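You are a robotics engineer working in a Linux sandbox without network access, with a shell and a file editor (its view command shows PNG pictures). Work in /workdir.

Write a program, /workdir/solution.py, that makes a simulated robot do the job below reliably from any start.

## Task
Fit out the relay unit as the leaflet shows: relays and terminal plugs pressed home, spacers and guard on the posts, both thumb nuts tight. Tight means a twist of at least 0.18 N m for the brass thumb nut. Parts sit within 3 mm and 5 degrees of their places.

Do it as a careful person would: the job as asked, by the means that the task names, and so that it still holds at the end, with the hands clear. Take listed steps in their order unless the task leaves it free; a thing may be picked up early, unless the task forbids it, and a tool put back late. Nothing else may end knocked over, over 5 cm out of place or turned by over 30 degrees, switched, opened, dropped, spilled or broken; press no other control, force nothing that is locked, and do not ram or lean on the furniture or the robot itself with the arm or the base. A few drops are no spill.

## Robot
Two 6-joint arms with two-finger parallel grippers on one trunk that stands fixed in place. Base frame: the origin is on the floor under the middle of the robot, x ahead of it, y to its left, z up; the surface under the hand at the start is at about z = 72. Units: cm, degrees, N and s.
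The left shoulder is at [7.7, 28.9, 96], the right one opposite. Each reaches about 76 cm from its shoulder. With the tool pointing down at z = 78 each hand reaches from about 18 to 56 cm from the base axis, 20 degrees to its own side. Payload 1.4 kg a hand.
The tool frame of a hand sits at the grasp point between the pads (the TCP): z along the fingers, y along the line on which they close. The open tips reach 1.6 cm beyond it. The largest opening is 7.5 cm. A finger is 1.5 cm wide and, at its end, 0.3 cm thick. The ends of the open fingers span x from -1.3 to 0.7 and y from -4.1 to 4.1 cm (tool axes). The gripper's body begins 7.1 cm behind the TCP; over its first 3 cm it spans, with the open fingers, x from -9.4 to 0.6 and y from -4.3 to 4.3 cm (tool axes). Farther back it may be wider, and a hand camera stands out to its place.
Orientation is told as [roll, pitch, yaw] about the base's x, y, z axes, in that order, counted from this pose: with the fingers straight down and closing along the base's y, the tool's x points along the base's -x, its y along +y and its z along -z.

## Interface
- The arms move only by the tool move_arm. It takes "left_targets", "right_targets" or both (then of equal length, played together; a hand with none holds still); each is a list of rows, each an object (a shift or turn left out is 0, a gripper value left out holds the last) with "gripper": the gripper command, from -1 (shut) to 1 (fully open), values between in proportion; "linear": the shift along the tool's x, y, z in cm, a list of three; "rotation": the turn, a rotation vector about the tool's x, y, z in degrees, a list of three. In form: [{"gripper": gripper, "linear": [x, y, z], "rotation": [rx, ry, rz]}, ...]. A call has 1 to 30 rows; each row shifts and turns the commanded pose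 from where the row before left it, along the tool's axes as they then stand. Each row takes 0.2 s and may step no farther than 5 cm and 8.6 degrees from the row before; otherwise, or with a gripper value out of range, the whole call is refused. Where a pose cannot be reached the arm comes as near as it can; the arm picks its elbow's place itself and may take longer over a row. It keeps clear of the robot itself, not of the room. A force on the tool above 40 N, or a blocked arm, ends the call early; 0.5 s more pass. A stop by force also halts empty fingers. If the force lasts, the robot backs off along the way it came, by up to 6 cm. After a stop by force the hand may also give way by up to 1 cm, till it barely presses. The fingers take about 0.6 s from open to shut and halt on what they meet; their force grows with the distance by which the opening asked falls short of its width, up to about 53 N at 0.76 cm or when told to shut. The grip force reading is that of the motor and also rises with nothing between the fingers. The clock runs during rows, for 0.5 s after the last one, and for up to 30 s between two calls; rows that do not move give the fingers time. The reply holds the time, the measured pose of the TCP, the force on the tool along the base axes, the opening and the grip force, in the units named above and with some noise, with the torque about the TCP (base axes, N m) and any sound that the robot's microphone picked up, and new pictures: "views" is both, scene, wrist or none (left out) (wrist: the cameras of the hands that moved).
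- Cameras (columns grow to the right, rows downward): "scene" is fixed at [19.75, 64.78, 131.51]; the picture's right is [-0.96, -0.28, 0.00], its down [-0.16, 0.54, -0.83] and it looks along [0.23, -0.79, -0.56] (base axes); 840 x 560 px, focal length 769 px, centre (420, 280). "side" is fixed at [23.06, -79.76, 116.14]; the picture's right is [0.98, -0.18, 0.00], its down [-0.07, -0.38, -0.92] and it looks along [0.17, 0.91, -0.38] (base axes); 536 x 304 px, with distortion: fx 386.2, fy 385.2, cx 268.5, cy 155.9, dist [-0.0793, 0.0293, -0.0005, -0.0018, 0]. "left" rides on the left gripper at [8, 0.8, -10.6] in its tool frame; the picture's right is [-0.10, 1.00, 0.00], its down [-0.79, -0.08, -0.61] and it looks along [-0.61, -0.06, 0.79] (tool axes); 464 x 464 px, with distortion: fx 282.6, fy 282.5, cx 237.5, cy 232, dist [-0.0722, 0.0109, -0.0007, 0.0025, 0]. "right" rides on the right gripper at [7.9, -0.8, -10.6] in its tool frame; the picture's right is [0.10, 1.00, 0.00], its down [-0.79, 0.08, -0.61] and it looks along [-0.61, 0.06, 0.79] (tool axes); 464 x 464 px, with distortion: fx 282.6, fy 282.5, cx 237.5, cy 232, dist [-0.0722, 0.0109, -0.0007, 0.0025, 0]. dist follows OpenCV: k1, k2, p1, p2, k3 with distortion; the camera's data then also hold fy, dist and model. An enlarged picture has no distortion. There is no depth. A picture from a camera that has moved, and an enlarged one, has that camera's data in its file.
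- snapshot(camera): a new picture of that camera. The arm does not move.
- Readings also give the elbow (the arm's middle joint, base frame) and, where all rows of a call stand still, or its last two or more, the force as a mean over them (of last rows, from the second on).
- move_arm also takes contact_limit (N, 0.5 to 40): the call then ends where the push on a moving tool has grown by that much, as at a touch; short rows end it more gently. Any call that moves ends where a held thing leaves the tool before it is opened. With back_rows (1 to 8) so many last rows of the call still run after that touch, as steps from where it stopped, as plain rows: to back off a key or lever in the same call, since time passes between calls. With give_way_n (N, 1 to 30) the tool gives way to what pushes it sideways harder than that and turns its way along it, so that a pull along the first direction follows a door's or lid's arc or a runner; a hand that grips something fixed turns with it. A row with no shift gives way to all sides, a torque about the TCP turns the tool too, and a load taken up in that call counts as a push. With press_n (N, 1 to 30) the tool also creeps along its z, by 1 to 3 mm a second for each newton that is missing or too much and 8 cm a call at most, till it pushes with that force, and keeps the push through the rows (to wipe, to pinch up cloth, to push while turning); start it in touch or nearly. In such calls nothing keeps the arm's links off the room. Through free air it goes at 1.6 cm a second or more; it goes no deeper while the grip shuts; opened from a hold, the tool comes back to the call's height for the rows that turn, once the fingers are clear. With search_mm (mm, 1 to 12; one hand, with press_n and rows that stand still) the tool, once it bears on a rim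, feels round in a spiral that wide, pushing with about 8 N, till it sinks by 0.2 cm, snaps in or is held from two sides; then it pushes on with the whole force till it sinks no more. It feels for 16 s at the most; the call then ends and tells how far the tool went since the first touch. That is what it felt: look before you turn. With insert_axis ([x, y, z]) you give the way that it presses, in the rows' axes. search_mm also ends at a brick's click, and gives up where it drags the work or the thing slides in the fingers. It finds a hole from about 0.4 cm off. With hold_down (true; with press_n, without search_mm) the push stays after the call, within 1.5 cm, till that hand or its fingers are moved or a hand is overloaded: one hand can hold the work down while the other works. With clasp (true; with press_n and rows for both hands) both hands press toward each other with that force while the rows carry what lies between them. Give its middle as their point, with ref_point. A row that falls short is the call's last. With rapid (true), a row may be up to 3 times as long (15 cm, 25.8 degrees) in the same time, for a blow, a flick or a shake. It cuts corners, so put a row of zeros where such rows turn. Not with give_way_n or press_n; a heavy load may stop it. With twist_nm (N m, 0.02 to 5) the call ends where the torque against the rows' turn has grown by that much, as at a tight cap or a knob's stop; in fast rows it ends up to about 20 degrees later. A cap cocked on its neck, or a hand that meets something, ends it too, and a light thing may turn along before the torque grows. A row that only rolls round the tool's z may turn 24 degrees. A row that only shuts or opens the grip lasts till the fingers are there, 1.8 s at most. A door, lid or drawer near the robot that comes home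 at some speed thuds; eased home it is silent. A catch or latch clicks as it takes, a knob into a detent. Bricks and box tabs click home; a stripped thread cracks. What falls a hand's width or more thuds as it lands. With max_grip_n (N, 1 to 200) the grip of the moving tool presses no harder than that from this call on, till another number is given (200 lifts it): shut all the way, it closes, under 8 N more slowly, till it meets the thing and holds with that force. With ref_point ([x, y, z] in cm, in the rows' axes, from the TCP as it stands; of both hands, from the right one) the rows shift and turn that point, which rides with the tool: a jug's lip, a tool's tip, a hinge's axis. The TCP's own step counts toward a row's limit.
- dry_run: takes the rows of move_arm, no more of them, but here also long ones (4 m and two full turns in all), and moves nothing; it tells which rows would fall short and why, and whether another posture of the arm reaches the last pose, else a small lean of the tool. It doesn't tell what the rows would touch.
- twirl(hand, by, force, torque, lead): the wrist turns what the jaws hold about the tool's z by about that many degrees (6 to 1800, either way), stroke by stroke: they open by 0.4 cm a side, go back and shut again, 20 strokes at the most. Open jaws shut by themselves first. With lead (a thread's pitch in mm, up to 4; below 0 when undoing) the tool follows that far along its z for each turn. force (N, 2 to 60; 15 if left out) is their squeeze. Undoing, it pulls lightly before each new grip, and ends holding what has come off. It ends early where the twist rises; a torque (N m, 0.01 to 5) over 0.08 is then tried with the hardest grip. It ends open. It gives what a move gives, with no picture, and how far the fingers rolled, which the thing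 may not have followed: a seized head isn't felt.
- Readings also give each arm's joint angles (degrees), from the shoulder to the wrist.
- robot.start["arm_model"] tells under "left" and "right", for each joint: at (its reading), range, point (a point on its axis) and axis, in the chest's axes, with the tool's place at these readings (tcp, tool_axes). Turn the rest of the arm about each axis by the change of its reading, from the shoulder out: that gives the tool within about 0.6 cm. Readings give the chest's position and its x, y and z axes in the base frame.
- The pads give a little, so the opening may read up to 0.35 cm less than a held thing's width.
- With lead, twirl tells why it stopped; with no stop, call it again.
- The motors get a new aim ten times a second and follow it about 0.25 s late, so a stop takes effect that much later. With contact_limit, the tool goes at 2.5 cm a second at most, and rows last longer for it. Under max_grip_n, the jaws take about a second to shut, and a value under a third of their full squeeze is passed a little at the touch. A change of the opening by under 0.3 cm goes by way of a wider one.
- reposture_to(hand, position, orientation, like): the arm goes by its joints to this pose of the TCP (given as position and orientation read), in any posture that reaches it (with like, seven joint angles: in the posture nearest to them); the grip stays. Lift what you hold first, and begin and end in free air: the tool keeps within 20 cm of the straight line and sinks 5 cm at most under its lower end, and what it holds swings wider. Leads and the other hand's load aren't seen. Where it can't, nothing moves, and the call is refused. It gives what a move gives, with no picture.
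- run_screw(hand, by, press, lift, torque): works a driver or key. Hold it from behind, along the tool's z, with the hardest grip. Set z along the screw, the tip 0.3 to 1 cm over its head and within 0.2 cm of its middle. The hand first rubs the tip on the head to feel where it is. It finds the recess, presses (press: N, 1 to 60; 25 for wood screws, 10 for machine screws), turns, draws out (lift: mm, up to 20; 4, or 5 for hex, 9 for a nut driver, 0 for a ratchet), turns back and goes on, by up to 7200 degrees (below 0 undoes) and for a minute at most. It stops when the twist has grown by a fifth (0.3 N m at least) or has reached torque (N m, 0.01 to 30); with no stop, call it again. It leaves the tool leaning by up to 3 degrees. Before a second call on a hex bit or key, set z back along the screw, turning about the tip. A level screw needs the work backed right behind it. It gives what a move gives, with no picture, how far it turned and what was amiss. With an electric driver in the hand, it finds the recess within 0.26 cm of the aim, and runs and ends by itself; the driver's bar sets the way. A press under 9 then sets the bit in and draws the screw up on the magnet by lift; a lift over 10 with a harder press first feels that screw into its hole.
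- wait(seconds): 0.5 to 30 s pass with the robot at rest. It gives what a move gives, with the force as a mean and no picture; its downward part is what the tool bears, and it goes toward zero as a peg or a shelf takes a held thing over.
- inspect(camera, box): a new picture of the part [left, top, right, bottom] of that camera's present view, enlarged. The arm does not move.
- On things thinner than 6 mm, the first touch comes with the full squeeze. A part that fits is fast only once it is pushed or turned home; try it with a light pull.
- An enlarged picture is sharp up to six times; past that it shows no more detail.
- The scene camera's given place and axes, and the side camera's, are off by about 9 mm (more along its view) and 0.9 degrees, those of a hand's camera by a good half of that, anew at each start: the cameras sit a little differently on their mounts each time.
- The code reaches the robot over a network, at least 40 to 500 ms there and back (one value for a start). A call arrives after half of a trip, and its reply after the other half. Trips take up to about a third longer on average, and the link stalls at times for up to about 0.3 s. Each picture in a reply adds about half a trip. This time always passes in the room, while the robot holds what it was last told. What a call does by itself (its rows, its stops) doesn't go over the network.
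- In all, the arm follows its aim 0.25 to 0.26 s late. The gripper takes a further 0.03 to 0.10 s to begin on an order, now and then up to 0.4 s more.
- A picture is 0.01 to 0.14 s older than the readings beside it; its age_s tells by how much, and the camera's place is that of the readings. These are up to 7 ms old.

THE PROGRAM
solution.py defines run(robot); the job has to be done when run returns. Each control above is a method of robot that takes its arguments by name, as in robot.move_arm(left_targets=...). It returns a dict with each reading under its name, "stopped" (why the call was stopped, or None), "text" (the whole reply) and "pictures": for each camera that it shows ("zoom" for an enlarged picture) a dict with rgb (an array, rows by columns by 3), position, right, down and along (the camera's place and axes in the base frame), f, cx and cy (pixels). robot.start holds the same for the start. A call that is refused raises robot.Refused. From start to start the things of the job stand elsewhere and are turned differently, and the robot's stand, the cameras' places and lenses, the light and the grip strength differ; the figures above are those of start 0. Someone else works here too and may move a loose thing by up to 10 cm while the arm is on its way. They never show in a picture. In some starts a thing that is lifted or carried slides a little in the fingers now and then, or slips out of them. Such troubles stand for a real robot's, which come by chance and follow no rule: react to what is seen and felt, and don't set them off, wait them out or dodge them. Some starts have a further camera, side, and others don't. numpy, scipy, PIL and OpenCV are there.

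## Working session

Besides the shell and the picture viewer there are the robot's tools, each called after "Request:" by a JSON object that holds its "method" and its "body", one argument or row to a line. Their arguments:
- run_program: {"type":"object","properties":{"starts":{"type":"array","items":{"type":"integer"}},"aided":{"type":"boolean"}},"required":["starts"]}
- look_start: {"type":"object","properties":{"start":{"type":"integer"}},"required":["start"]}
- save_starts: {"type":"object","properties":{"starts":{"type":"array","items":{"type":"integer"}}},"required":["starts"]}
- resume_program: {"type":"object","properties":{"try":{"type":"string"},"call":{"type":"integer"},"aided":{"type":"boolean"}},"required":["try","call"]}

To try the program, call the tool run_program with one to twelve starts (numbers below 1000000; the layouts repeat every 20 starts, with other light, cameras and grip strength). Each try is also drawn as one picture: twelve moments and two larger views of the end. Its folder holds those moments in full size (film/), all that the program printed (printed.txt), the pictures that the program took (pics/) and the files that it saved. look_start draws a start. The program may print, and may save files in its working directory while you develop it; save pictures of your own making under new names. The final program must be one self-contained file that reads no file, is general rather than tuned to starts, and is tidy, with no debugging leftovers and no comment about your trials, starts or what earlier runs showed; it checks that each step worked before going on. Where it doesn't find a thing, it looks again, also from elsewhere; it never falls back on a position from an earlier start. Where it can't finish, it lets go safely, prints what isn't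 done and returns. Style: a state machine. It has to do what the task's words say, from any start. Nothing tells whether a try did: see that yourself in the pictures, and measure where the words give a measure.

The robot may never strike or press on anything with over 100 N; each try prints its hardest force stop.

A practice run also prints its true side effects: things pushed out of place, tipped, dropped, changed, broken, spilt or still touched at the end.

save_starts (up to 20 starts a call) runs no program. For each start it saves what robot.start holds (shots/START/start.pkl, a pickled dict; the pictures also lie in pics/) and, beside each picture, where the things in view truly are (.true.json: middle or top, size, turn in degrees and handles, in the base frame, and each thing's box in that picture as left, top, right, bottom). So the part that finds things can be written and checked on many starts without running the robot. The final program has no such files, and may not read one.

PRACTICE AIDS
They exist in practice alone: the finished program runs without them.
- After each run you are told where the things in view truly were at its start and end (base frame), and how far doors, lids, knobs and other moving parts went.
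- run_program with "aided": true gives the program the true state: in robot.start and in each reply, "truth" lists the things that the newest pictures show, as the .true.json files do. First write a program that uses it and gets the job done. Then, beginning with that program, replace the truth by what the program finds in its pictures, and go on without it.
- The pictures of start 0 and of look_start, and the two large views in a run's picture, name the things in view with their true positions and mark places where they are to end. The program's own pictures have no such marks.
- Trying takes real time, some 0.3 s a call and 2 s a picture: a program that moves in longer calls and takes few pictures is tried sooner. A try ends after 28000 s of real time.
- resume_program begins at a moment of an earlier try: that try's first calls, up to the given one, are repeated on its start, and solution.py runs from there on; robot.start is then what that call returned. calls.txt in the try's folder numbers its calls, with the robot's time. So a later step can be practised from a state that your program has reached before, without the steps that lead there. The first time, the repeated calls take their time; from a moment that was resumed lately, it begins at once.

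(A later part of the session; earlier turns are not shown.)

Request:
{"method": "run_program", "body": {
  "starts": [220,223,224,226,230,232,235,238,241,247,253,259],
  "aided": false
}}

```text
start 220: the program ran to its end; ended at 1568 s after 974 calls; force stops 0; side effects: none; picture: runs/027_start220/film.png
truly, at the start (base frame, cm): white spacer middle [57.4, 17.8, 74.4], turned -32.0 degrees; white spacer middle [28.9, 3.9, 72.6], turned 88.0 degrees; relay guard middle [37.5, -17.3, 74.6], turned -89.0 degrees; yellow relay middle [38.8, 10.5, 75.0], turned 74.0 degrees; yellow relay middle [40.6, 21.3, 74.1], turned 103.0 degrees; yellow relay middle [50.0, -17.7, 75.0], turned -121.0 degrees; orange terminal plug middle [30.2, -22.0, 73.0], turned 13.0 degrees; green terminal plug middle [52.2, -28.4, 73.0], turned -61.0 degrees; blue terminal plug middle [31.9, -10.1, 73.9], turned 63.0 degrees; brass thumb nut middle [35.6, 3.4, 73.5], turned -18.0 degrees; brass thumb nut middle [43.0, -22.4, 73.5], turned 68.0 degrees; relay unit middle [48.7, -0.3, 76.7], turned -90.0 degrees; relay unit leaflet middle [66.9, -2.8, 86.5], turned -90.0 degrees
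truly, at the end (base frame, cm): white spacer middle [50.5, 6.5, 76.5], turned -122.0 degrees; white spacer middle [50.4, -7.1, 76.5], turned -148.0 degrees; relay guard middle [50.5, -0.2, 78.8], turned -90.0 degrees; yellow relay middle [50.5, 3.4, 76.5], turned -90.0 degrees; yellow relay middle [50.4, -4.0, 76.5], turned -90.0 degrees; yellow relay middle [50.5, -0.3, 76.5], turned -90.0 degrees; orange terminal plug middle [45.8, 4.7, 75.1], turned -90.0 degrees; green terminal plug middle [45.8, 0.2, 75.1], turned -90.0 degrees; blue terminal plug middle [45.7, -4.9, 75.1], turned -91.0 degrees; brass thumb nut middle [50.4, -7.1, 80.0], turned -79.0 degrees; brass thumb nut middle [50.5, 6.5, 80.0], turned 116.0 degrees
The relay unit is fitted out.

start 223: the program ran to its end; ended at 1742 s after 1053 calls; force stops 0; side effects: none; picture: runs/027_start223/film.png
truly, at the start (base frame, cm): white spacer middle [25.4, 9.0, 74.4], turned -120.0 degrees; white spacer middle [42.8, 10.7, 75.3], turned -60.0 degrees; relay guard middle [32.5, -22.3, 74.6], turned -89.0 degrees; yellow relay middle [55.1, 10.6, 73.3], turned -75.0 degrees; yellow relay middle [41.3, -21.4, 75.0], turned -98.0 degrees; yellow relay middle [48.1, -20.9, 75.0], turned 46.0 degrees; orange terminal plug middle [25.0, 3.1, 72.7], turned -108.0 degrees; green terminal plug middle [24.3, -15.1, 73.0], turned -14.0 degrees; blue terminal plug middle [27.1, -27.5, 73.9], turned 139.0 degrees; brass thumb nut middle [39.4, -32.3, 72.6], turned 170.0 degrees; brass thumb nut middle [32.0, -7.5, 73.5], turned 143.0 degrees; relay unit middle [43.7, -5.3, 76.7], turned -90.0 degrees; relay unit leaflet middle [61.4, -12.4, 86.5], turned -91.0 degrees
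truly, at the end (base frame, cm): white spacer middle [45.5, -12.0, 76.5], turned -114.0 degrees; white spacer middle [45.6, 1.6, 76.5], turned -149.0 degrees; relay guard middle [45.5, -5.1, 78.8], turned -90.0 degrees; yellow relay middle [45.5, -1.5, 76.5], turned -90.0 degrees; yellow relay middle [45.5, -5.2, 76.5], turned -90.0 degrees; yellow relay middle [45.6, -8.9, 76.6], turned -90.0 degrees; orange terminal plug middle [40.8, -0.2, 75.1], turned -90.0 degrees; green terminal plug middle [40.8, -4.7, 75.1], turned -90.0 degrees; blue terminal plug middle [40.8, -9.8, 75.1], turned -90.0 degrees; brass thumb nut middle [45.5, 1.6, 80.0], turned 126.0 degrees; brass thumb nut middle [45.5, -12.0, 80.0], turned 108.0 degrees
The relay unit is fitted out.

start 224: the program ran to its end; ended at 1761 s after 881 calls; force stops 0; side effects: none; picture: runs/027_start224/film.png
truly, at the start (base frame, cm): white spacer middle [38.8, 5.3, 75.3], turned -152.0 degrees; white spacer middle [59.8, 25.5, 74.4], turned 66.0 degrees; relay guard middle [37.5, -12.3, 74.6], turned -89.0 degrees; yellow relay middle [37.4, 14.6, 75.0], turned 23.0 degrees; yellow relay middle [36.7, 9.5, 75.0], turned 10.0 degrees; yellow relay middle [37.7, 21.5, 75.0], turned -105.0 degrees; orange terminal plug middle [46.6, 19.3, 73.9], turned -49.0 degrees; green terminal plug middle [47.9, -21.4, 73.6], turned -73.0 degrees; blue terminal plug middle [44.5, -15.7, 73.9], turned 167.0 degrees; brass thumb nut middle [30.5, 9.0, 72.8], turned 44.0 degrees; brass thumb nut middle [51.9, -12.9, 73.5], turned -159.0 degrees; relay unit middle [48.7, 4.7, 76.7], turned -90.0 degrees; relay unit leaflet middle [67.1, 0.3, 86.5], turned -91.0 degrees
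truly, at the end (base frame, cm): white spacer middle [50.8, 11.5, 76.5], turned 148.0 degrees; white spacer middle [50.2, -2.1, 76.5], turned -25.0 degrees; relay guard middle [50.5, 4.7, 78.8], turned -92.0 degrees; yellow relay middle [50.3, 0.9, 76.5], turned -92.0 degrees; yellow relay middle [50.5, 4.6, 76.5], turned -92.0 degrees; yellow relay middle [50.6, 8.3, 76.5], turned -92.0 degrees; orange terminal plug middle [45.9, 9.8, 75.1], turned -93.0 degrees; green terminal plug middle [45.8, 5.3, 75.1], turned -93.0 degrees; blue terminal plug middle [45.5, 0.2, 75.1], turned -92.0 degrees; brass thumb nut middle [50.7, 11.4, 80.0], turned 109.0 degrees; brass thumb nut middle [50.2, -2.2, 80.0], turned 167.0 degrees
The relay unit is fitted out.

start 226: the program ran to its end; ended at 1739 s after 1020 calls; force stops 0; side effects: none; picture: runs/027_start226/film.png
truly, at the start (base frame, cm): white spacer middle [55.4, 10.0, 75.3], turned 168.0 degrees; white spacer middle [45.6, 5.2, 75.3], turned -131.0 degrees; relay guard middle [43.0, -19.2, 74.6], turned -96.0 degrees; yellow relay middle [63.3, 10.1, 73.3], turned 92.0 degrees; yellow relay middle [45.2, 9.8, 75.0], turned 115.0 degrees; yellow relay middle [55.6, -29.4, 75.0], turned -103.0 degrees; orange terminal plug middle [45.8, 17.6, 73.0], turned -35.0 degrees; green terminal plug middle [40.3, 6.5, 73.9], turned -17.0 degrees; blue terminal plug middle [53.6, -23.8, 73.9], turned -52.0 degrees; brass thumb nut middle [37.9, -1.8, 73.5], turned -166.0 degrees; brass thumb nut middle [36.7, -10.3, 73.5], turned 132.0 degrees; relay unit middle [53.7, -5.3, 76.7], turned -90.0 degrees; relay unit leaflet middle [72.5, -10.4, 86.5], turned -90.0 degrees
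truly, at the end (base frame, cm): white spacer middle [55.6, 1.5, 76.5], turned 177.0 degrees; white spacer middle [55.6, -12.1, 76.5], turned -131.0 degrees; relay guard middle [55.6, -5.3, 78.8], turned 90.0 degrees; yellow relay middle [55.5, -1.7, 76.5], turned -90.0 degrees; yellow relay middle [55.5, -5.4, 76.5], turned -90.0 degrees; yellow relay middle [55.5, -9.1, 76.5], turned -90.0 degrees; orange terminal plug middle [50.8, -0.4, 75.1], turned -90.0 degrees; green terminal plug middle [50.8, -4.9, 75.1], turned -91.0 degrees; blue terminal plug middle [50.8, -10.0, 75.1], turned -90.0 degrees; brass thumb nut middle [55.5, -12.2, 80.0], turned 160.0 degrees; brass thumb nut middle [55.5, 1.4, 80.0], turned 72.0 degrees
The relay unit is fitted out.

start 230: the program ran to its end; ended at 1906 s after 1030 calls; force stops 0; side effects: none; picture: runs/027_start230/film.png
truly, at the start (base frame, cm): white spacer middle [35.1, 14.3, 75.3], turned 163.0 degrees; white spacer middle [30.3, 7.9, 75.3], turned 58.0 degrees; relay guard middle [32.5, -12.3, 74.6], turned -93.0 degrees; yellow relay middle [27.5, 23.5, 75.0], turned 114.0 degrees; yellow relay middle [42.0, 26.8, 73.0], turned -24.0 degrees; yellow relay middle [34.8, 7.5, 75.0], turned 112.0 degrees; orange terminal plug middle [44.4, -14.5, 73.9], turned -62.0 degrees; green terminal plug middle [51.4, 16.2, 73.6], turned -153.0 degrees; blue terminal plug middle [24.0, -5.2, 72.7], turned -55.0 degrees; brass thumb nut middle [25.0, 11.8, 72.6], turned 58.0 degrees; brass thumb nut middle [38.7, 19.3, 73.5], turned 72.0 degrees; relay unit middle [43.7, 4.7, 76.7], turned -90.0 degrees; relay unit leaflet middle [61.8, -0.1, 86.5], turned -91.0 degrees
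truly, at the end (base frame, cm): white spacer middle [45.2, -2.1, 76.5], turned 24.0 degrees; white spacer middle [45.7, 11.5, 76.5], turned 65.0 degrees; relay guard middle [45.4, 4.7, 78.8], turned -93.0 degrees; yellow relay middle [45.5, 4.7, 76.6], turned -92.0 degrees; yellow relay middle [45.4, 1.0, 76.6], turned -92.0 degrees; yellow relay middle [45.6, 8.4, 76.6], turned -92.0 degrees; orange terminal plug middle [40.9, 9.9, 75.1], turned -92.0 degrees; green terminal plug middle [40.8, 5.4, 75.1], turned -92.0 degrees; blue terminal plug middle [40.6, 0.3, 75.1], turned -92.0 degrees; brass thumb nut middle [45.2, -2.1, 80.0], turned 169.0 degrees; brass thumb nut middle [45.7, 11.5, 80.0], turned 69.0 degrees
The relay unit is fitted out.

start 232: the program ran to its end; ended at 1524 s after 973 calls; force stops 0; side effects: none; picture: runs/027_start232/film.png
truly, at the start (base frame, cm): white spacer middle [37.5, 5.6, 75.3], turned 132.0 degrees; white spacer middle [30.6, 17.8, 74.4], turned -117.0 degrees; relay guard middle [40.0, -14.9, 74.2], turned -90.0 degrees; yellow relay middle [48.8, -13.9, 75.0], turned 155.0 degrees; yellow relay middle [48.2, 15.1, 75.0], turned -66.0 degrees; yellow relay middle [54.5, 15.0, 75.0], turned 97.0 degrees; orange terminal plug middle [29.5, -12.9, 73.0], turned 19.0 degrees; green terminal plug middle [51.2, -22.0, 73.9], turned 114.0 degrees; blue terminal plug middle [54.2, -17.2, 73.9], turned -157.0 degrees; brass thumb nut middle [30.4, 5.0, 72.8], turned 60.0 degrees; brass thumb nut middle [46.3, -28.1, 72.6], turned -150.0 degrees; relay unit middle [48.7, -0.3, 76.7], turned -90.0 degrees; relay unit leaflet middle [67.5, -5.9, 86.5], turned -91.0 degrees
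truly, at the end (base frame, cm): white spacer middle [50.6, 6.5, 76.5], turned 64.0 degrees; white spacer middle [50.5, -7.0, 76.5], turned -121.0 degrees; relay guard middle [50.6, -0.2, 78.8], turned -91.0 degrees; yellow relay middle [50.6, -0.2, 76.6], turned -90.0 degrees; yellow relay middle [50.7, 3.5, 76.6], turned -90.0 degrees; yellow relay middle [50.6, -3.9, 76.6], turned -90.0 degrees; orange terminal plug middle [45.9, 4.8, 75.1], turned -90.0 degrees; green terminal plug middle [45.9, 0.3, 75.1], turned -90.0 degrees; blue terminal plug middle [45.8, -4.8, 75.1], turned -90.0 degrees; brass thumb nut middle [50.6, 6.6, 80.0], turned -47.0 degrees; brass thumb nut middle [50.5, -7.0, 80.0], turned -160.0 degrees
The relay unit is fitted out.

start 235: the program ran to its end; ended at 1967 s after 1025 calls; force stops 0; side effects: none; picture: runs/027_start235/film.png
truly, at the start (base frame, cm): white spacer middle [25.6, 1.0, 74.4], turned 29.0 degrees; white spacer middle [37.4, -23.1, 75.3], turned -65.0 degrees; relay guard middle [32.4, -24.3, 74.6], turned -85.0 degrees; yellow relay middle [31.5, -10.7, 75.0], turned -81.0 degrees; yellow relay middle [24.0, -15.0, 73.0], turned 174.0 degrees; yellow relay middle [33.0, -2.8, 75.0], turned -58.0 degrees; orange terminal plug middle [43.3, -23.3, 73.9], turned -84.0 degrees; green terminal plug middle [38.6, 4.5, 73.9], turned 85.0 degrees; blue terminal plug middle [31.3, 4.5, 73.9], turned 144.0 degrees; brass thumb nut middle [42.9, -36.3, 72.8], turned -91.0 degrees; brass thumb nut middle [39.4, -27.2, 73.5], turned 93.0 degrees; relay unit middle [43.7, -10.3, 76.7], turned -90.0 degrees; relay unit leaflet middle [58.7, -17.8, 86.5], turned -88.0 degrees
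truly, at the end (base frame, cm): white spacer middle [45.4, -17.1, 76.5], turned 19.0 degrees; white spacer middle [45.5, -3.5, 76.5], turned -46.0 degrees; relay guard middle [45.5, -10.2, 78.8], turned -90.0 degrees; yellow relay middle [45.4, -10.3, 76.5], turned -90.0 degrees; yellow relay middle [45.4, -14.0, 76.5], turned -90.0 degrees; yellow relay middle [45.4, -6.6, 76.5], turned -90.0 degrees; orange terminal plug middle [40.7, -5.3, 75.1], turned -90.0 degrees; green terminal plug middle [40.7, -9.8, 75.1], turned -90.0 degrees; blue terminal plug middle [40.7, -14.9, 75.1], turned -90.0 degrees; brass thumb nut middle [45.4, -3.5, 80.0], turned -58.0 degrees; brass thumb nut middle [45.4, -17.1, 80.0], turned 80.0 degrees; relay unit leaflet middle [59.2, -18.0, 86.5], turned -87.0 degrees
The relay unit is fitted out.

start 238: the program ran to its end; ended at 1636 s after 1009 calls; force stops 0; side effects: none; picture: runs/027_start238/film.png
truly, at the start (base frame, cm): white spacer middle [23.6, -1.5, 74.4], turned -141.0 degrees; white spacer middle [43.1, 20.5, 75.3], turned -154.0 degrees; relay guard middle [33.6, -11.7, 74.6], turned -90.0 degrees; yellow relay middle [52.7, 20.2, 73.3], turned 85.0 degrees; yellow relay middle [38.0, 22.0, 75.0], turned -16.0 degrees; yellow relay middle [24.4, 23.0, 73.4], turned -12.0 degrees; orange terminal plug middle [43.4, -7.9, 73.9], turned -88.0 degrees; green terminal plug middle [32.3, 8.5, 73.9], turned -178.0 degrees; blue terminal plug middle [43.0, -22.3, 73.0], turned 34.0 degrees; brass thumb nut middle [25.3, 6.6, 73.2], turned 83.0 degrees; brass thumb nut middle [36.4, -24.6, 72.6], turned -163.0 degrees; relay unit middle [43.7, 4.7, 76.7], turned -90.0 degrees; relay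 unit leaflet middle [61.8, 0.9, 86.5], turned -92.0 degrees
truly, at the end (base frame, cm): white spacer middle [45.5, -2.2, 76.5], turned -140.0 degrees; white spacer middle [45.8, 11.4, 76.5], turned 67.0 degrees; relay guard middle [45.6, 4.6, 78.8], turned -91.0 degrees; yellow relay middle [45.5, 1.0, 76.5], turned -91.0 degrees; yellow relay middle [45.5, 4.7, 76.5], turned -91.0 degrees; yellow relay middle [45.6, 8.4, 76.5], turned -91.0 degrees; orange terminal plug middle [41.0, 9.8, 75.1], turned -91.0 degrees; green terminal plug middle [40.9, 5.3, 75.1], turned -91.0 degrees; blue terminal plug middle [40.7, 0.2, 75.1], turned -91.0 degrees; brass thumb nut middle [45.4, -2.1, 80.0], turned -141.0 degrees; brass thumb nut middle [45.7, 11.4, 80.0], turned 151.0 degrees
The relay unit is fitted out.

start 241: the program ran to its end; ended at 1629 s after 984 calls; force stops 0; side effects: none; picture: runs/027_start241/film.png
truly, at the start (base frame, cm): white spacer middle [29.1, -7.8, 74.4], turned 57.0 degrees; white spacer middle [31.0, 20.9, 74.4], turned -119.0 degrees; relay guard middle [37.1, -7.4, 73.7], turned -88.0 degrees; yellow relay middle [32.6, 10.0, 75.0], turned -121.0 degrees; yellow relay middle [57.6, 1.9, 73.0], turned 160.0 degrees; yellow relay middle [47.8, -14.7, 75.0], turned -131.0 degrees; orange terminal plug middle [29.7, -1.3, 72.7], turned 104.0 degrees; green terminal plug middle [51.5, 13.2, 73.9], turned -141.0 degrees; blue terminal plug middle [43.0, 13.4, 73.9], turned -89.0 degrees; brass thumb nut middle [58.4, -28.1, 72.6], turned -1.0 degrees; brass thumb nut middle [46.6, -26.6, 72.6], turned -1.0 degrees; relay unit middle [48.7, -0.3, 76.7], turned -90.0 degrees; relay unit leaflet middle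 [66.9, -2.8, 86.5], turned -90.0 degrees
truly, at the end (base frame, cm): white spacer middle [50.2, -7.1, 76.5], turned 66.0 degrees; white spacer middle [50.6, 6.5, 76.5], turned -118.0 degrees; relay guard middle [50.4, -0.3, 78.8], turned -92.0 degrees; yellow relay middle [50.5, 3.4, 76.5], turned -92.0 degrees; yellow relay middle [50.3, -4.0, 76.5], turned -92.0 degrees; yellow relay middle [50.4, -0.3, 76.5], turned -92.0 degrees; orange terminal plug middle [45.8, 4.8, 75.1], turned -92.0 degrees; green terminal plug middle [45.7, 0.3, 75.1], turned -92.0 degrees; blue terminal plug middle [45.5, -4.8, 75.1], turned -91.0 degrees; brass thumb nut middle [50.5, 6.5, 80.0], turned 14.0 degrees; brass thumb nut middle [50.2, -7.1, 80.0], turned -140.0 degrees
The relay unit is fitted out.

start 247: the program ran to its end; ended at 1499 s after 979 calls; force stops 0; side effects: none; picture: runs/027_start247/film.png
truly, at the start (base frame, cm): white spacer middle [51.7, -19.9, 74.4], turned -43.0 degrees; white spacer middle [43.4, -19.0, 75.3], turned -143.0 degrees; relay guard middle [32.5, -19.0, 74.6], turned -103.0 degrees; yellow relay middle [47.5, 13.4, 75.0], turned 108.0 degrees; yellow relay middle [34.9, 5.3, 75.0], turned 174.0 degrees; yellow relay middle [38.2, 18.1, 73.3], turned 23.0 degrees; orange terminal plug middle [33.3, -6.0, 73.9], turned 136.0 degrees; green terminal plug middle [24.3, -4.1, 72.7], turned 117.0 degrees; blue terminal plug middle [42.5, 8.1, 73.9], turned -174.0 degrees; brass thumb nut middle [37.9, -33.4, 72.6], turned -78.0 degrees; brass thumb nut middle [52.3, -7.4, 72.6], turned 0.0 degrees; relay unit middle [43.7, -5.3, 76.7], turned -90.0 degrees; relay unit leaflet middle [61.9, -7.8,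 86.5], turned -90.0 degrees
truly, at the end (base frame, cm): white spacer middle [45.5, -11.9, 76.5], turned -1.0 degrees; white spacer middle [45.6, 1.7, 76.5], turned -58.0 degrees; relay guard middle [45.6, -5.1, 78.8], turned -90.0 degrees; yellow relay middle [45.5, -5.1, 76.5], turned -90.0 degrees; yellow relay middle [45.5, -1.4, 76.5], turned -90.0 degrees; yellow relay middle [45.5, -8.8, 76.5], turned -90.0 degrees; orange terminal plug middle [40.8, -0.1, 75.1], turned -91.0 degrees; green terminal plug middle [40.8, -4.6, 75.1], turned -90.0 degrees; blue terminal plug middle [40.8, -9.7, 75.1], turned -90.0 degrees; brass thumb nut middle [45.6, 1.7, 80.0], turned -8.0 degrees; brass thumb nut middle [45.5, -11.9, 80.0], turned -2.0 degrees
The relay unit is fitted out.

start 253: the program ran to its end; ended at 1720 s after 917 calls; force stops 0; side effects: none; picture: runs/027_start253/film.png
truly, at the start (base frame, cm): white spacer middle [57.3, 19.5, 74.4], turned -104.0 degrees; white spacer middle [34.5, 0.5, 75.3], turned 146.0 degrees; relay guard middle [34.2, -14.3, 74.6], turned -87.0 degrees; yellow relay middle [36.5, 13.3, 75.0], turned -177.0 degrees; yellow relay middle [46.2, -12.7, 75.0], turned 28.0 degrees; yellow relay middle [42.0, 21.9, 74.1], turned -107.0 degrees; orange terminal plug middle [23.8, 4.7, 73.0], turned 170.0 degrees; green terminal plug middle [27.6, 15.8, 73.9], turned -60.0 degrees; blue terminal plug middle [50.3, -23.4, 73.9], turned 74.0 degrees; brass thumb nut middle [26.6, -11.8, 73.5], turned 66.0 degrees; brass thumb nut middle [45.8, -18.9, 73.5], turned -162.0 degrees; relay unit middle [43.7, -0.3, 76.7], turned -90.0 degrees; relay unit leaflet middle [61.7, -5.4, 86.5], turned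 -92.0 degrees
truly, at the end (base frame, cm): white spacer middle [45.8, 6.5, 76.5], turned 71.0 degrees; white spacer middle [45.4, -7.1, 76.5], turned -166.0 degrees; relay guard middle [45.6, -0.3, 78.8], turned -92.0 degrees; yellow relay middle [45.6, 3.4, 76.5], turned -91.0 degrees; yellow relay middle [45.7, -0.3, 76.6], turned -91.0 degrees; yellow relay middle [45.4, -4.0, 76.5], turned -91.0 degrees; orange terminal plug middle [41.0, 4.8, 75.1], turned -91.0 degrees; green terminal plug middle [40.9, 0.3, 75.1], turned -92.0 degrees; blue terminal plug middle [40.7, -4.8, 75.1], turned -92.0 degrees; brass thumb nut middle [45.7, 6.5, 80.0], turned 64.0 degrees; brass thumb nut middle [45.4, -7.1, 80.0], turned 169.0 degrees
The relay unit is fitted out.

start 259: the program ran to its end; ended at 1444 s after 939 calls; force stops 0; side effects: none; picture: runs/027_start259/film.png
truly, at the start (base frame, cm): white spacer middle [36.2, 15.4, 75.3], turned -13.0 degrees; white spacer middle [51.4, 10.2, 74.4], turned 104.0 degrees; relay guard middle [32.3, -13.9, 74.6], turned -91.0 degrees; yellow relay middle [30.6, 22.7, 73.3], turned -6.0 degrees; yellow relay middle [33.9, 10.2, 75.0], turned 63.0 degrees; yellow relay middle [50.0, 21.5, 74.1], turned -9.0 degrees; orange terminal plug middle [43.7, 13.5, 73.9], turned -153.0 degrees; green terminal plug middle [45.8, -26.2, 73.6], turned -102.0 degrees; blue terminal plug middle [34.1, -2.2, 73.9], turned 14.0 degrees; brass thumb nut middle [39.9, -25.1, 73.5], turned 137.0 degrees; brass thumb nut middle [43.4, -18.7, 73.5], turned -5.0 degrees; relay unit middle [43.7, -0.3, 76.7], turned -90.0 degrees; relay unit leaflet middle [60.8, 0.3, 86.5], turned -90.0 degrees
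truly, at the end (base frame, cm): white spacer middle [45.4, -7.1, 76.5], turned 23.0 degrees; white spacer middle [45.6, 6.4, 76.5], turned 70.0 degrees; relay guard middle [45.6, -0.3, 78.8], turned -91.0 degrees; yellow relay middle [45.6, 3.4, 76.5], turned -91.0 degrees; yellow relay middle [45.6, -0.3, 76.6], turned -91.0 degrees; yellow relay middle [45.4, -4.0, 76.5], turned -91.0 degrees; orange terminal plug middle [40.9, 4.8, 75.1], turned -91.0 degrees; green terminal plug middle [40.8, 0.3, 75.1], turned -91.0 degrees; blue terminal plug middle [40.7, -4.8, 75.1], turned -90.0 degrees; brass thumb nut middle [45.6, 6.5, 80.0], turned 90.0 degrees; brass thumb nut middle [45.4, -7.1, 80.0], turned -68.0 degrees
The relay unit is fitted out.
```

```bash
cd /workdir && ls runs/027_start235 && head -c 1500 runs/027_start235/calls.txt && echo && cat dev/t28.py && ls runs/027_start235/film && ls runs/027_start235/pics | wc -l
```

```text
calls.txt
film
film.png
pics
printed.txt
solution.py
1 5.4 s move_arm
2 8.6 s move_arm
3 8.9 s inspect
4 11.6 s move_arm
5 12.0 s inspect
6 14.7 s move_arm
7 15.1 s inspect
8 17.7 s move_arm
9 18.1 s inspect
10 21.5 s move_arm
11 21.9 s inspect
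12 25.6 s move_arm
13 25.9 s inspect
14 28.6 s move_arm
15 29.1 s inspect
16 34.7 s move_arm
17 39.0 s move_arm
18 39.4 s inspect
19 42.5 s move_arm
20 42.9 s inspect
21 45.5 s move_arm
22 45.9 s inspect
23 48.6 s move_arm
24 49.0 s inspect
25 52.0 s move_arm
26 52.4 s inspect
27 55.9 s move_arm
28 56.3 s inspect
29 58.8 s move_arm
30 59.2 s inspect
31 71.5 s move_arm
32 73.0 s move_arm
33 77.4 s move_arm
34 77.7 s inspect
35 81.8 s move_arm
36 82.3 s inspect
37 88.5 s move_arm
38 88.9 s inspect
39 90.4 s move_arm
40 92.5 s move_arm
41 94.6 s move_arm
42 96.3 s move_arm
43 97.8 s move_arm
44 99.0 s move_arm
45 101.1 s move_arm
46 101.5 s inspect
47 104.3 s move_arm
48 104.6 s inspect
49 105.2 s inspect
50 108.3 s move_arm
51 108.8 s inspect
52 109.3 s inspect
53 111.4 s move_arm
54 113.1 s move_arm
55 113.5 s inspect
56 114.0 s inspect
57 116.0 s move_arm
58 119.5 s move_arm
59 119.8 s inspect
60 120.4 s inspect
61 122.7 s move_arm
62 124.2 s move_arm
63 124.6 s inspect
64 125.1 s inspect
65 127.0 s move_arm
66 128.7 s move_arm
67 131.1 s move_arm
68 132.5 s move_arm
69 134.6 s move_arm
70 136.3 s move_arm
71 136.7 s inspect
72 137.2 s inspect
73 140.4 s move_arm
74 140.8 s inspect
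75 144.5 s move_arm
76 145.0 s inspect
77 151.4 s move_arm
78 151.7 s inspect
79 154.1 s move_arm
80 156.3 
import pickle,glob,sys,collections,re,numpy as np
for run in sorted(glob.glob('../runs/'+sys.argv[1])):
    H=collections.Counter();F=0
    with open(run+'/log.pkl','rb') as f:
        while True:
            try: l=pickle.load(f)
            except EOFError: break
            if l['kind']=='move':
                if l['heard']: H[re.sub(r'[\d.]+','',l['heard'])[:60]]+=1
                F=max(F,np.linalg.norm(l['F']))
    txt=open(run+'/out.txt').read()
    print(run[8:],dict(H),'maxF %.0f'%F,'pecks',txt.count(' peck'),'putdowns',txt.count('## PUT_DOWN'),'surveys',txt.count('## SURVEY'),'press',txt.count('## PRESS'))
00_0s.png
01_56s.png
02_123s.png
03_178s.png
04_291s.png
05_451s.png
06_692s.png
07_898s.png
08_1114s.png
09_1307s.png
10_1612s.png
11_1967s.png
764
```

View /workdir/runs/027_start235/film.png

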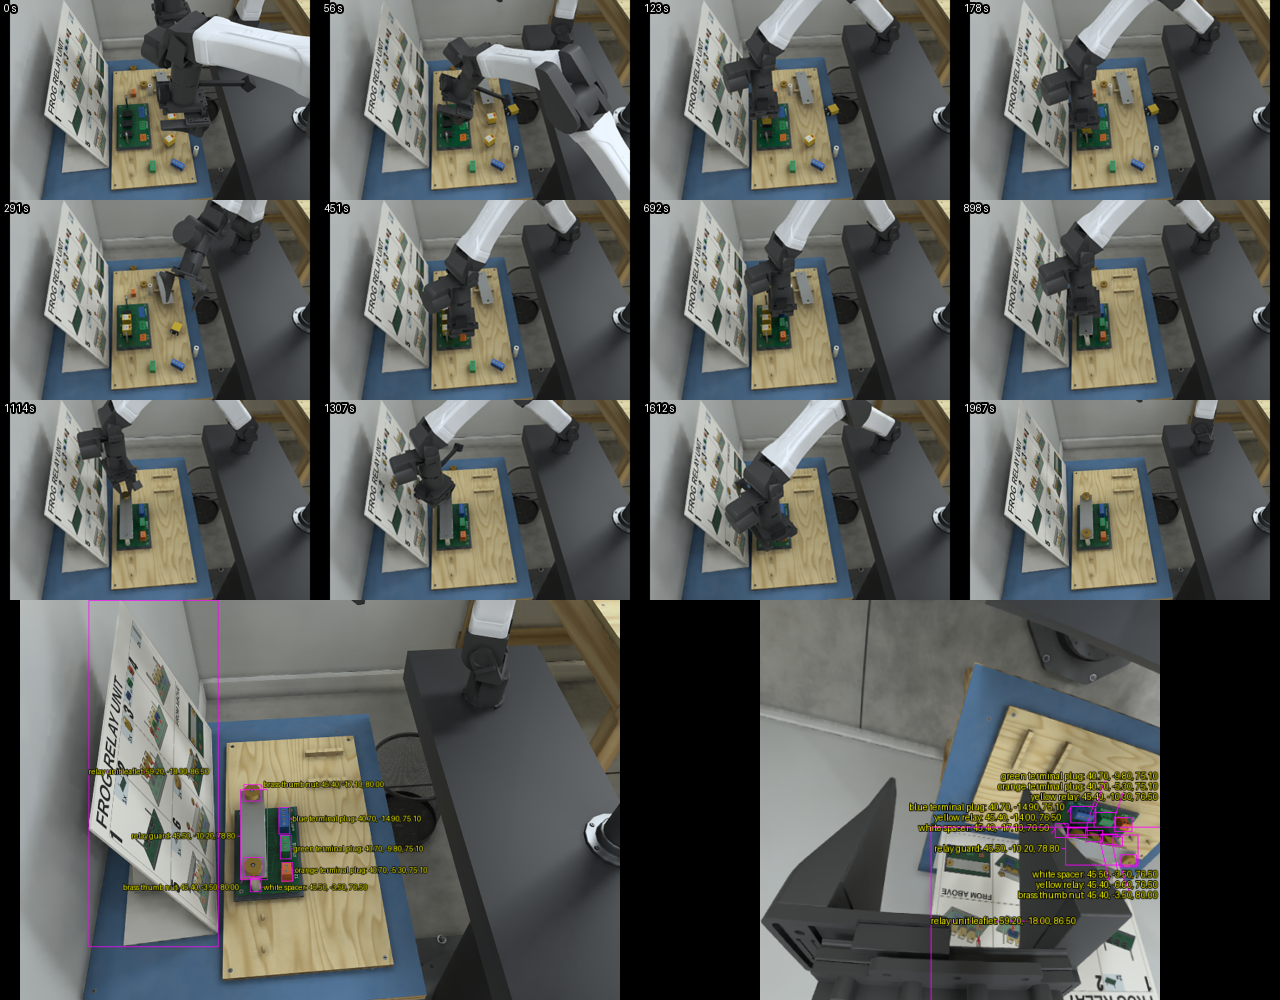

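```bash
cd /workdir && python3 - <<'E'
import cv2,glob,numpy as np
fs=sorted(glob.glob('runs/027_start235/film/*.png'))
im=[cv2.imread(f,0).astype(np.float32) for f in fs]
print(im[0].shape)
h,w=im[0].shape
# patch on lower-left of the leaflet (title + first picture)
x0,x1,y0,y1=int(w*.14),int(w*.26),int(h*.45),int(h*.70)
for f,i in zip(fs,im):
    s,r=cv2.phaseCorrelate(im[0][y0:y1,x0:x1].copy(),i[y0:y1,x0:x1].copy())
    x0b,x1b,y0b,y1b=int(w*.27),int(w*.34),int(h*.15),int(h*.35)
    s2,r2=cv2.phaseCorrelate(im[0][y0b:y1b,x0b:x1b].copy(),i[y0b:y1b,x0b:x1b].copy())
    print(f[-14:],np.round(s,2),round(r,2),np.round(s2,2),round(r2,2))
E
cat dev/hook.py; cat dev/main.py; ls runs/027_start235/pics | head -8; cat runs/027_start235/pics/$(ls runs/027_start235/pics | grep json | sed -n 10p)
```

```text
(400, 640)
film/00_0s.png [0. 0.] 1.0 [0.5 0. ] 1.0
ilm/01_56s.png [-0.07  0.01] 1.0 [0.52 0.03] 0.92
lm/02_123s.png [-0.06 -0.  ] 1.0 [-0.01 -0.63] 0.26
lm/03_178s.png [-0.1 -0. ] 1.0 [ 0.56 -0.5 ] 0.5
lm/04_291s.png [-0.06  0.01] 1.0 [ 0.56 -0.01] 0.93
lm/05_451s.png [-0.08  0.01] 0.99 [ 0.56 -0.  ] 0.93
lm/06_692s.png [-0.67 -0.75] 0.9 [-2.92 -0.01] 0.69
lm/07_898s.png [-0.69 -0.74] 0.9 [-3.48 -0.56] 0.22
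m/08_1114s.png [-0.66 -0.74] 0.9 [-2.77  0.27] 0.28
m/09_1307s.png [-0.63 -0.8 ] 0.87 [-14.79 -25.83] -0.01
m/10_1612s.png [-0.9  -0.91] 0.89 [-3.7  -0.54] 0.57
m/11_1967s.png [-0.95 -0.82] 0.98 [-3.89 -0.08] 0.67
import pickle,time,zlib
np.set_printoptions(precision=2,suppress=True,linewidth=220,formatter={'float':lambda x:f'{x:.2f}'})
LOG=open('log.pkl','ab');TXT=open('out.txt','a')
def say(*a): print(*a,file=TXT,flush=True)
def keep(**k): pickle.dump(k,LOG);LOG.flush()
_look=Arm.look;NPIC=[0]
def look(self,point=None,radius=None):
    v=_look(self,point,radius);v.n=NPIC[0];NPIC[0]+=1
    keep(kind='pic',n=v.n,side=self.side,png=cv2.imencode('.png',v.rgb)[1],f=v.f,c=v.c,T=v.T,grey=v.grey,q=self.q,tool=self.tool,width=self.width,point=point,truth=self.reply.get('truth'))
    return v
Arm.look=look
_sight=Bench.sight_unit
def sight(self,arm,view,start=None):
    T0=view.T;t=time.process_time();f=_sight(self,arm,view,start)
    if f is None: say('pic',view.n,'UNIT NOT SEEN')
    else:
        say('pic',view.n,arm.side,'unit',untwist(f.T),'sup %.2f match %.2f seen %d surprise %.1f'%(f.support,f.match,f.seen,f.surprise),'cpu %.2f'%(time.process_time()-t))
        keep(kind='unit',n=view.n,side=arm.side,q=arm.q,camera=view.T,information=f.information)
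    return f
Bench.sight_unit=sight
_mount=Arm.find_mount
def mount_(self,views):
    m=self.calibration.mount;ok=_mount(self,views);say('mount',ok,untwist(inverse(m)@self.calibration.mount),'x',self.calibration.x[:18]);keep(kind='mount',side=self.side,nominal=m,mount=self.calibration.mount);return ok
Arm.find_mount=mount_

def scene(b,arm,point,r=3.5,cam='scene'):
    p=SCENE[cam];T=pose(np.array([p['right'],p['down'],p['along']]).T,p['position'])
    X=apply(inverse(T),arm.calibration.in_base(point));u=X[:2]/X[2]*p['f']+(p['cx'],p['cy']);h=r/X[2]*p['f']+18
    z=b.robot.inspect(camera=cam,box=[int(u[0]-h),int(u[1]-h),int(u[0]+h),int(u[1]+h)])['pictures']['zoom']
    keep(kind='scene',n=NPIC[0],png=cv2.imencode('.png',z['rgb'])[1]);say('scene pic',NPIC[0]);NPIC[0]+=1
import re,os
SCENE={}
def st(arm):
    t=' '.join(l for l in arm.reply['text'].split('\n') if not l.startswith(('left_','right_','chest','clock','truth')))
    t=re.sub(r"(left|right) joints allow[^]]*\]",'',t)
    return f"F {np.array(arm.reply[arm.side+'_ft_force'])} M {np.array(arm.reply[arm.side+'_torque'])} w {arm.width} "+t[:420]
class Counted:
    def __init__(s,robot,n=0): s.r=robot;s.n=n;s.start=robot.start;s.Refused=robot.Refused
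    def __getattr__(s,k):
        if k.startswith('__') or k=='r': raise AttributeError(k)
        f=getattr(s.r,k)
        def g(**a):
            s.n+=1;return f(**a)
        return g
    def __getstate__(s): return {'n':s.n}
class Pk(pickle.Pickler):
    def reducer_override(s,o):
        if isinstance(o,type) and o.__name__ in globals() and globals()[o.__name__] is o and o.__module__!='builtins' and not o.__module__.startswith('scipy'): return (eval,('__import__("builtins").SOL[%r]'%o.__name__,))
        return NotImplemented
import builtins;builtins.SOL=globals()
def checkpoint(robot,state,tag):
    with open(f'cp{robot.n}.pkl','wb') as f: Pk(f).dump((robot,state,SCENE,NPIC[0]))
    say('checkpoint',robot.n,tag)
def restore(robot,path):
    c,state,sc,n=pickle.load(open(path,'rb'));c.__init__(robot,c.n);SCENE.update(sc);NPIC[0]=n;return c,state
def begin(robot):
    keep(kind='start',start={k:v for k,v in robot.start.items() if k!='pictures'})
    SCENE.update({k:{a:x for a,x in p.items() if a!='rgb'} for k,p in robot.start['pictures'].items()});return Counted(robot)

_send=Arm.send
def send_(self,rows,**o):
    g,l=self.goal,self.lead;ok=_send(self,rows,**o);r=self.reply
    keep(kind='move',side=self.side,rows=rows,options=o,goal=g,lead=l,q=self.q,F=r[self.side+'_ft_force'],M=r[self.side+'_torque'],ok=ok,width=self.width,heard=self.heard,clock=r['clock'],ff=r[self.side+'_finger_force'])
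    return ok
Arm.send=send_
Space.__getstate__=lambda s:{'z':zlib.compress(pickle.dumps(s.__dict__),1)}
Space.__setstate__=lambda s,d:s.__dict__.update(pickle.loads(zlib.decompress(d['z'])))
T_BEGIN=time.time();WALL,MAXSET=6000,4
def mark(job,state):
    if state.name in('CHOOSE','SURVEY','INSERT','SCREW','RECOVER') and not os.environ.get('NOCP'): checkpoint(job.bench.robot,(job,state.name),state.name)
    if time.time()-T_BEGIN>WALL or job.setbacks>MAXSET: raise SystemExit('dev limit')
def run(robot):
    import traceback
    try: Job(begin(robot)).run()
    except SystemExit: say('DEV LIMIT')
    except Exception: say(traceback.format_exc());raise
    say('cpu %.0f wall %.0f'%(time.process_time(),time.time()-T_BEGIN))
000_left.json
000_left.png
000_right.json
000_right.png
000_scene.json
000_scene.png
000_side.json
000_side.png
{"position": [28.42, -9.34, 86.56], "right": [0.0107, 0.9986, 0.0522], "down": [0.3596, -0.0525, 0.9317], "along": [0.9331, 0.0088, -0.3596], "f": 255.4, "cx": 238.9, "cy": 231.2, "age_s": 0.025}
```

```bash
cd /workdir && python3 - <<'E'
import cv2,glob,numpy as np
fs=sorted(glob.glob('runs/027_start235/film/*.png'))
ims=[cv2.resize(cv2.imread(fs[i])[0:300,60:400],None,fx=1.9,fy=1.9,interpolation=cv2.INTER_CUBIC) for i in (5,6,8,9)]
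cv2.imwrite('view/a.png',np.vstack([np.hstack(ims[:2]),np.hstack(ims[2:])]))
E
ls runs/027_start235/pics | sed -n 9,30p; ls dev | tr '\n' ' '; ls shots | tr '\n' ' '
```

```text
004_zoom.json
004_zoom.png
007_zoom.json
007_zoom.png
009_zoom.json
009_zoom.png
012_zoom.json
012_zoom.png
014_zoom.json
014_zoom.png
017_zoom.json
017_zoom.png
019_zoom.json
019_zoom.png
023_zoom.json
023_zoom.png
026_zoom.json
026_zoom.png
028_zoom.json
028_zoom.png
031_zoom.json
031_zoom.png
__pycache__ a.txt arm19.pkl b.txt ba.py brd.py build.py cal1.py cal2.py cal3.py cal3b.py cal4.py cal5.py close.pkl col1.py core.py core0.py dv.py ef.py exp1.py exp2.py exp3.py exp4.py exp5.py exp6.py exp7.py exp8.py f1.py f2.py f3.py f4.py g1.py hook.py k1.py k2.py k3.py k4.py k5.py kin.py lint.py main.py mf.py mont.py mounts.pkl mp.py mu.py ortho.py pk.py r1.py r2.py r3.py r4.py r5.py rb.py rp.py sc.py show.py smoke.sh src_017 st.py sv.py t1.py t10.py t11.py t12.py t13.py t14.py t15.py t16.py t17.py t18.py t19.py t2.py t20.py t21.py t22.py t23.py t24.py t25.py t26.py t27.py t28.py t3.py t4.py t5.py t6.py t7.py t8.py t9.py t9b.py truth.py unit.pkl 0 1 10 11 12 13 14 15 16 17 18 19 2 3 4 5 6 7 8 9 
```

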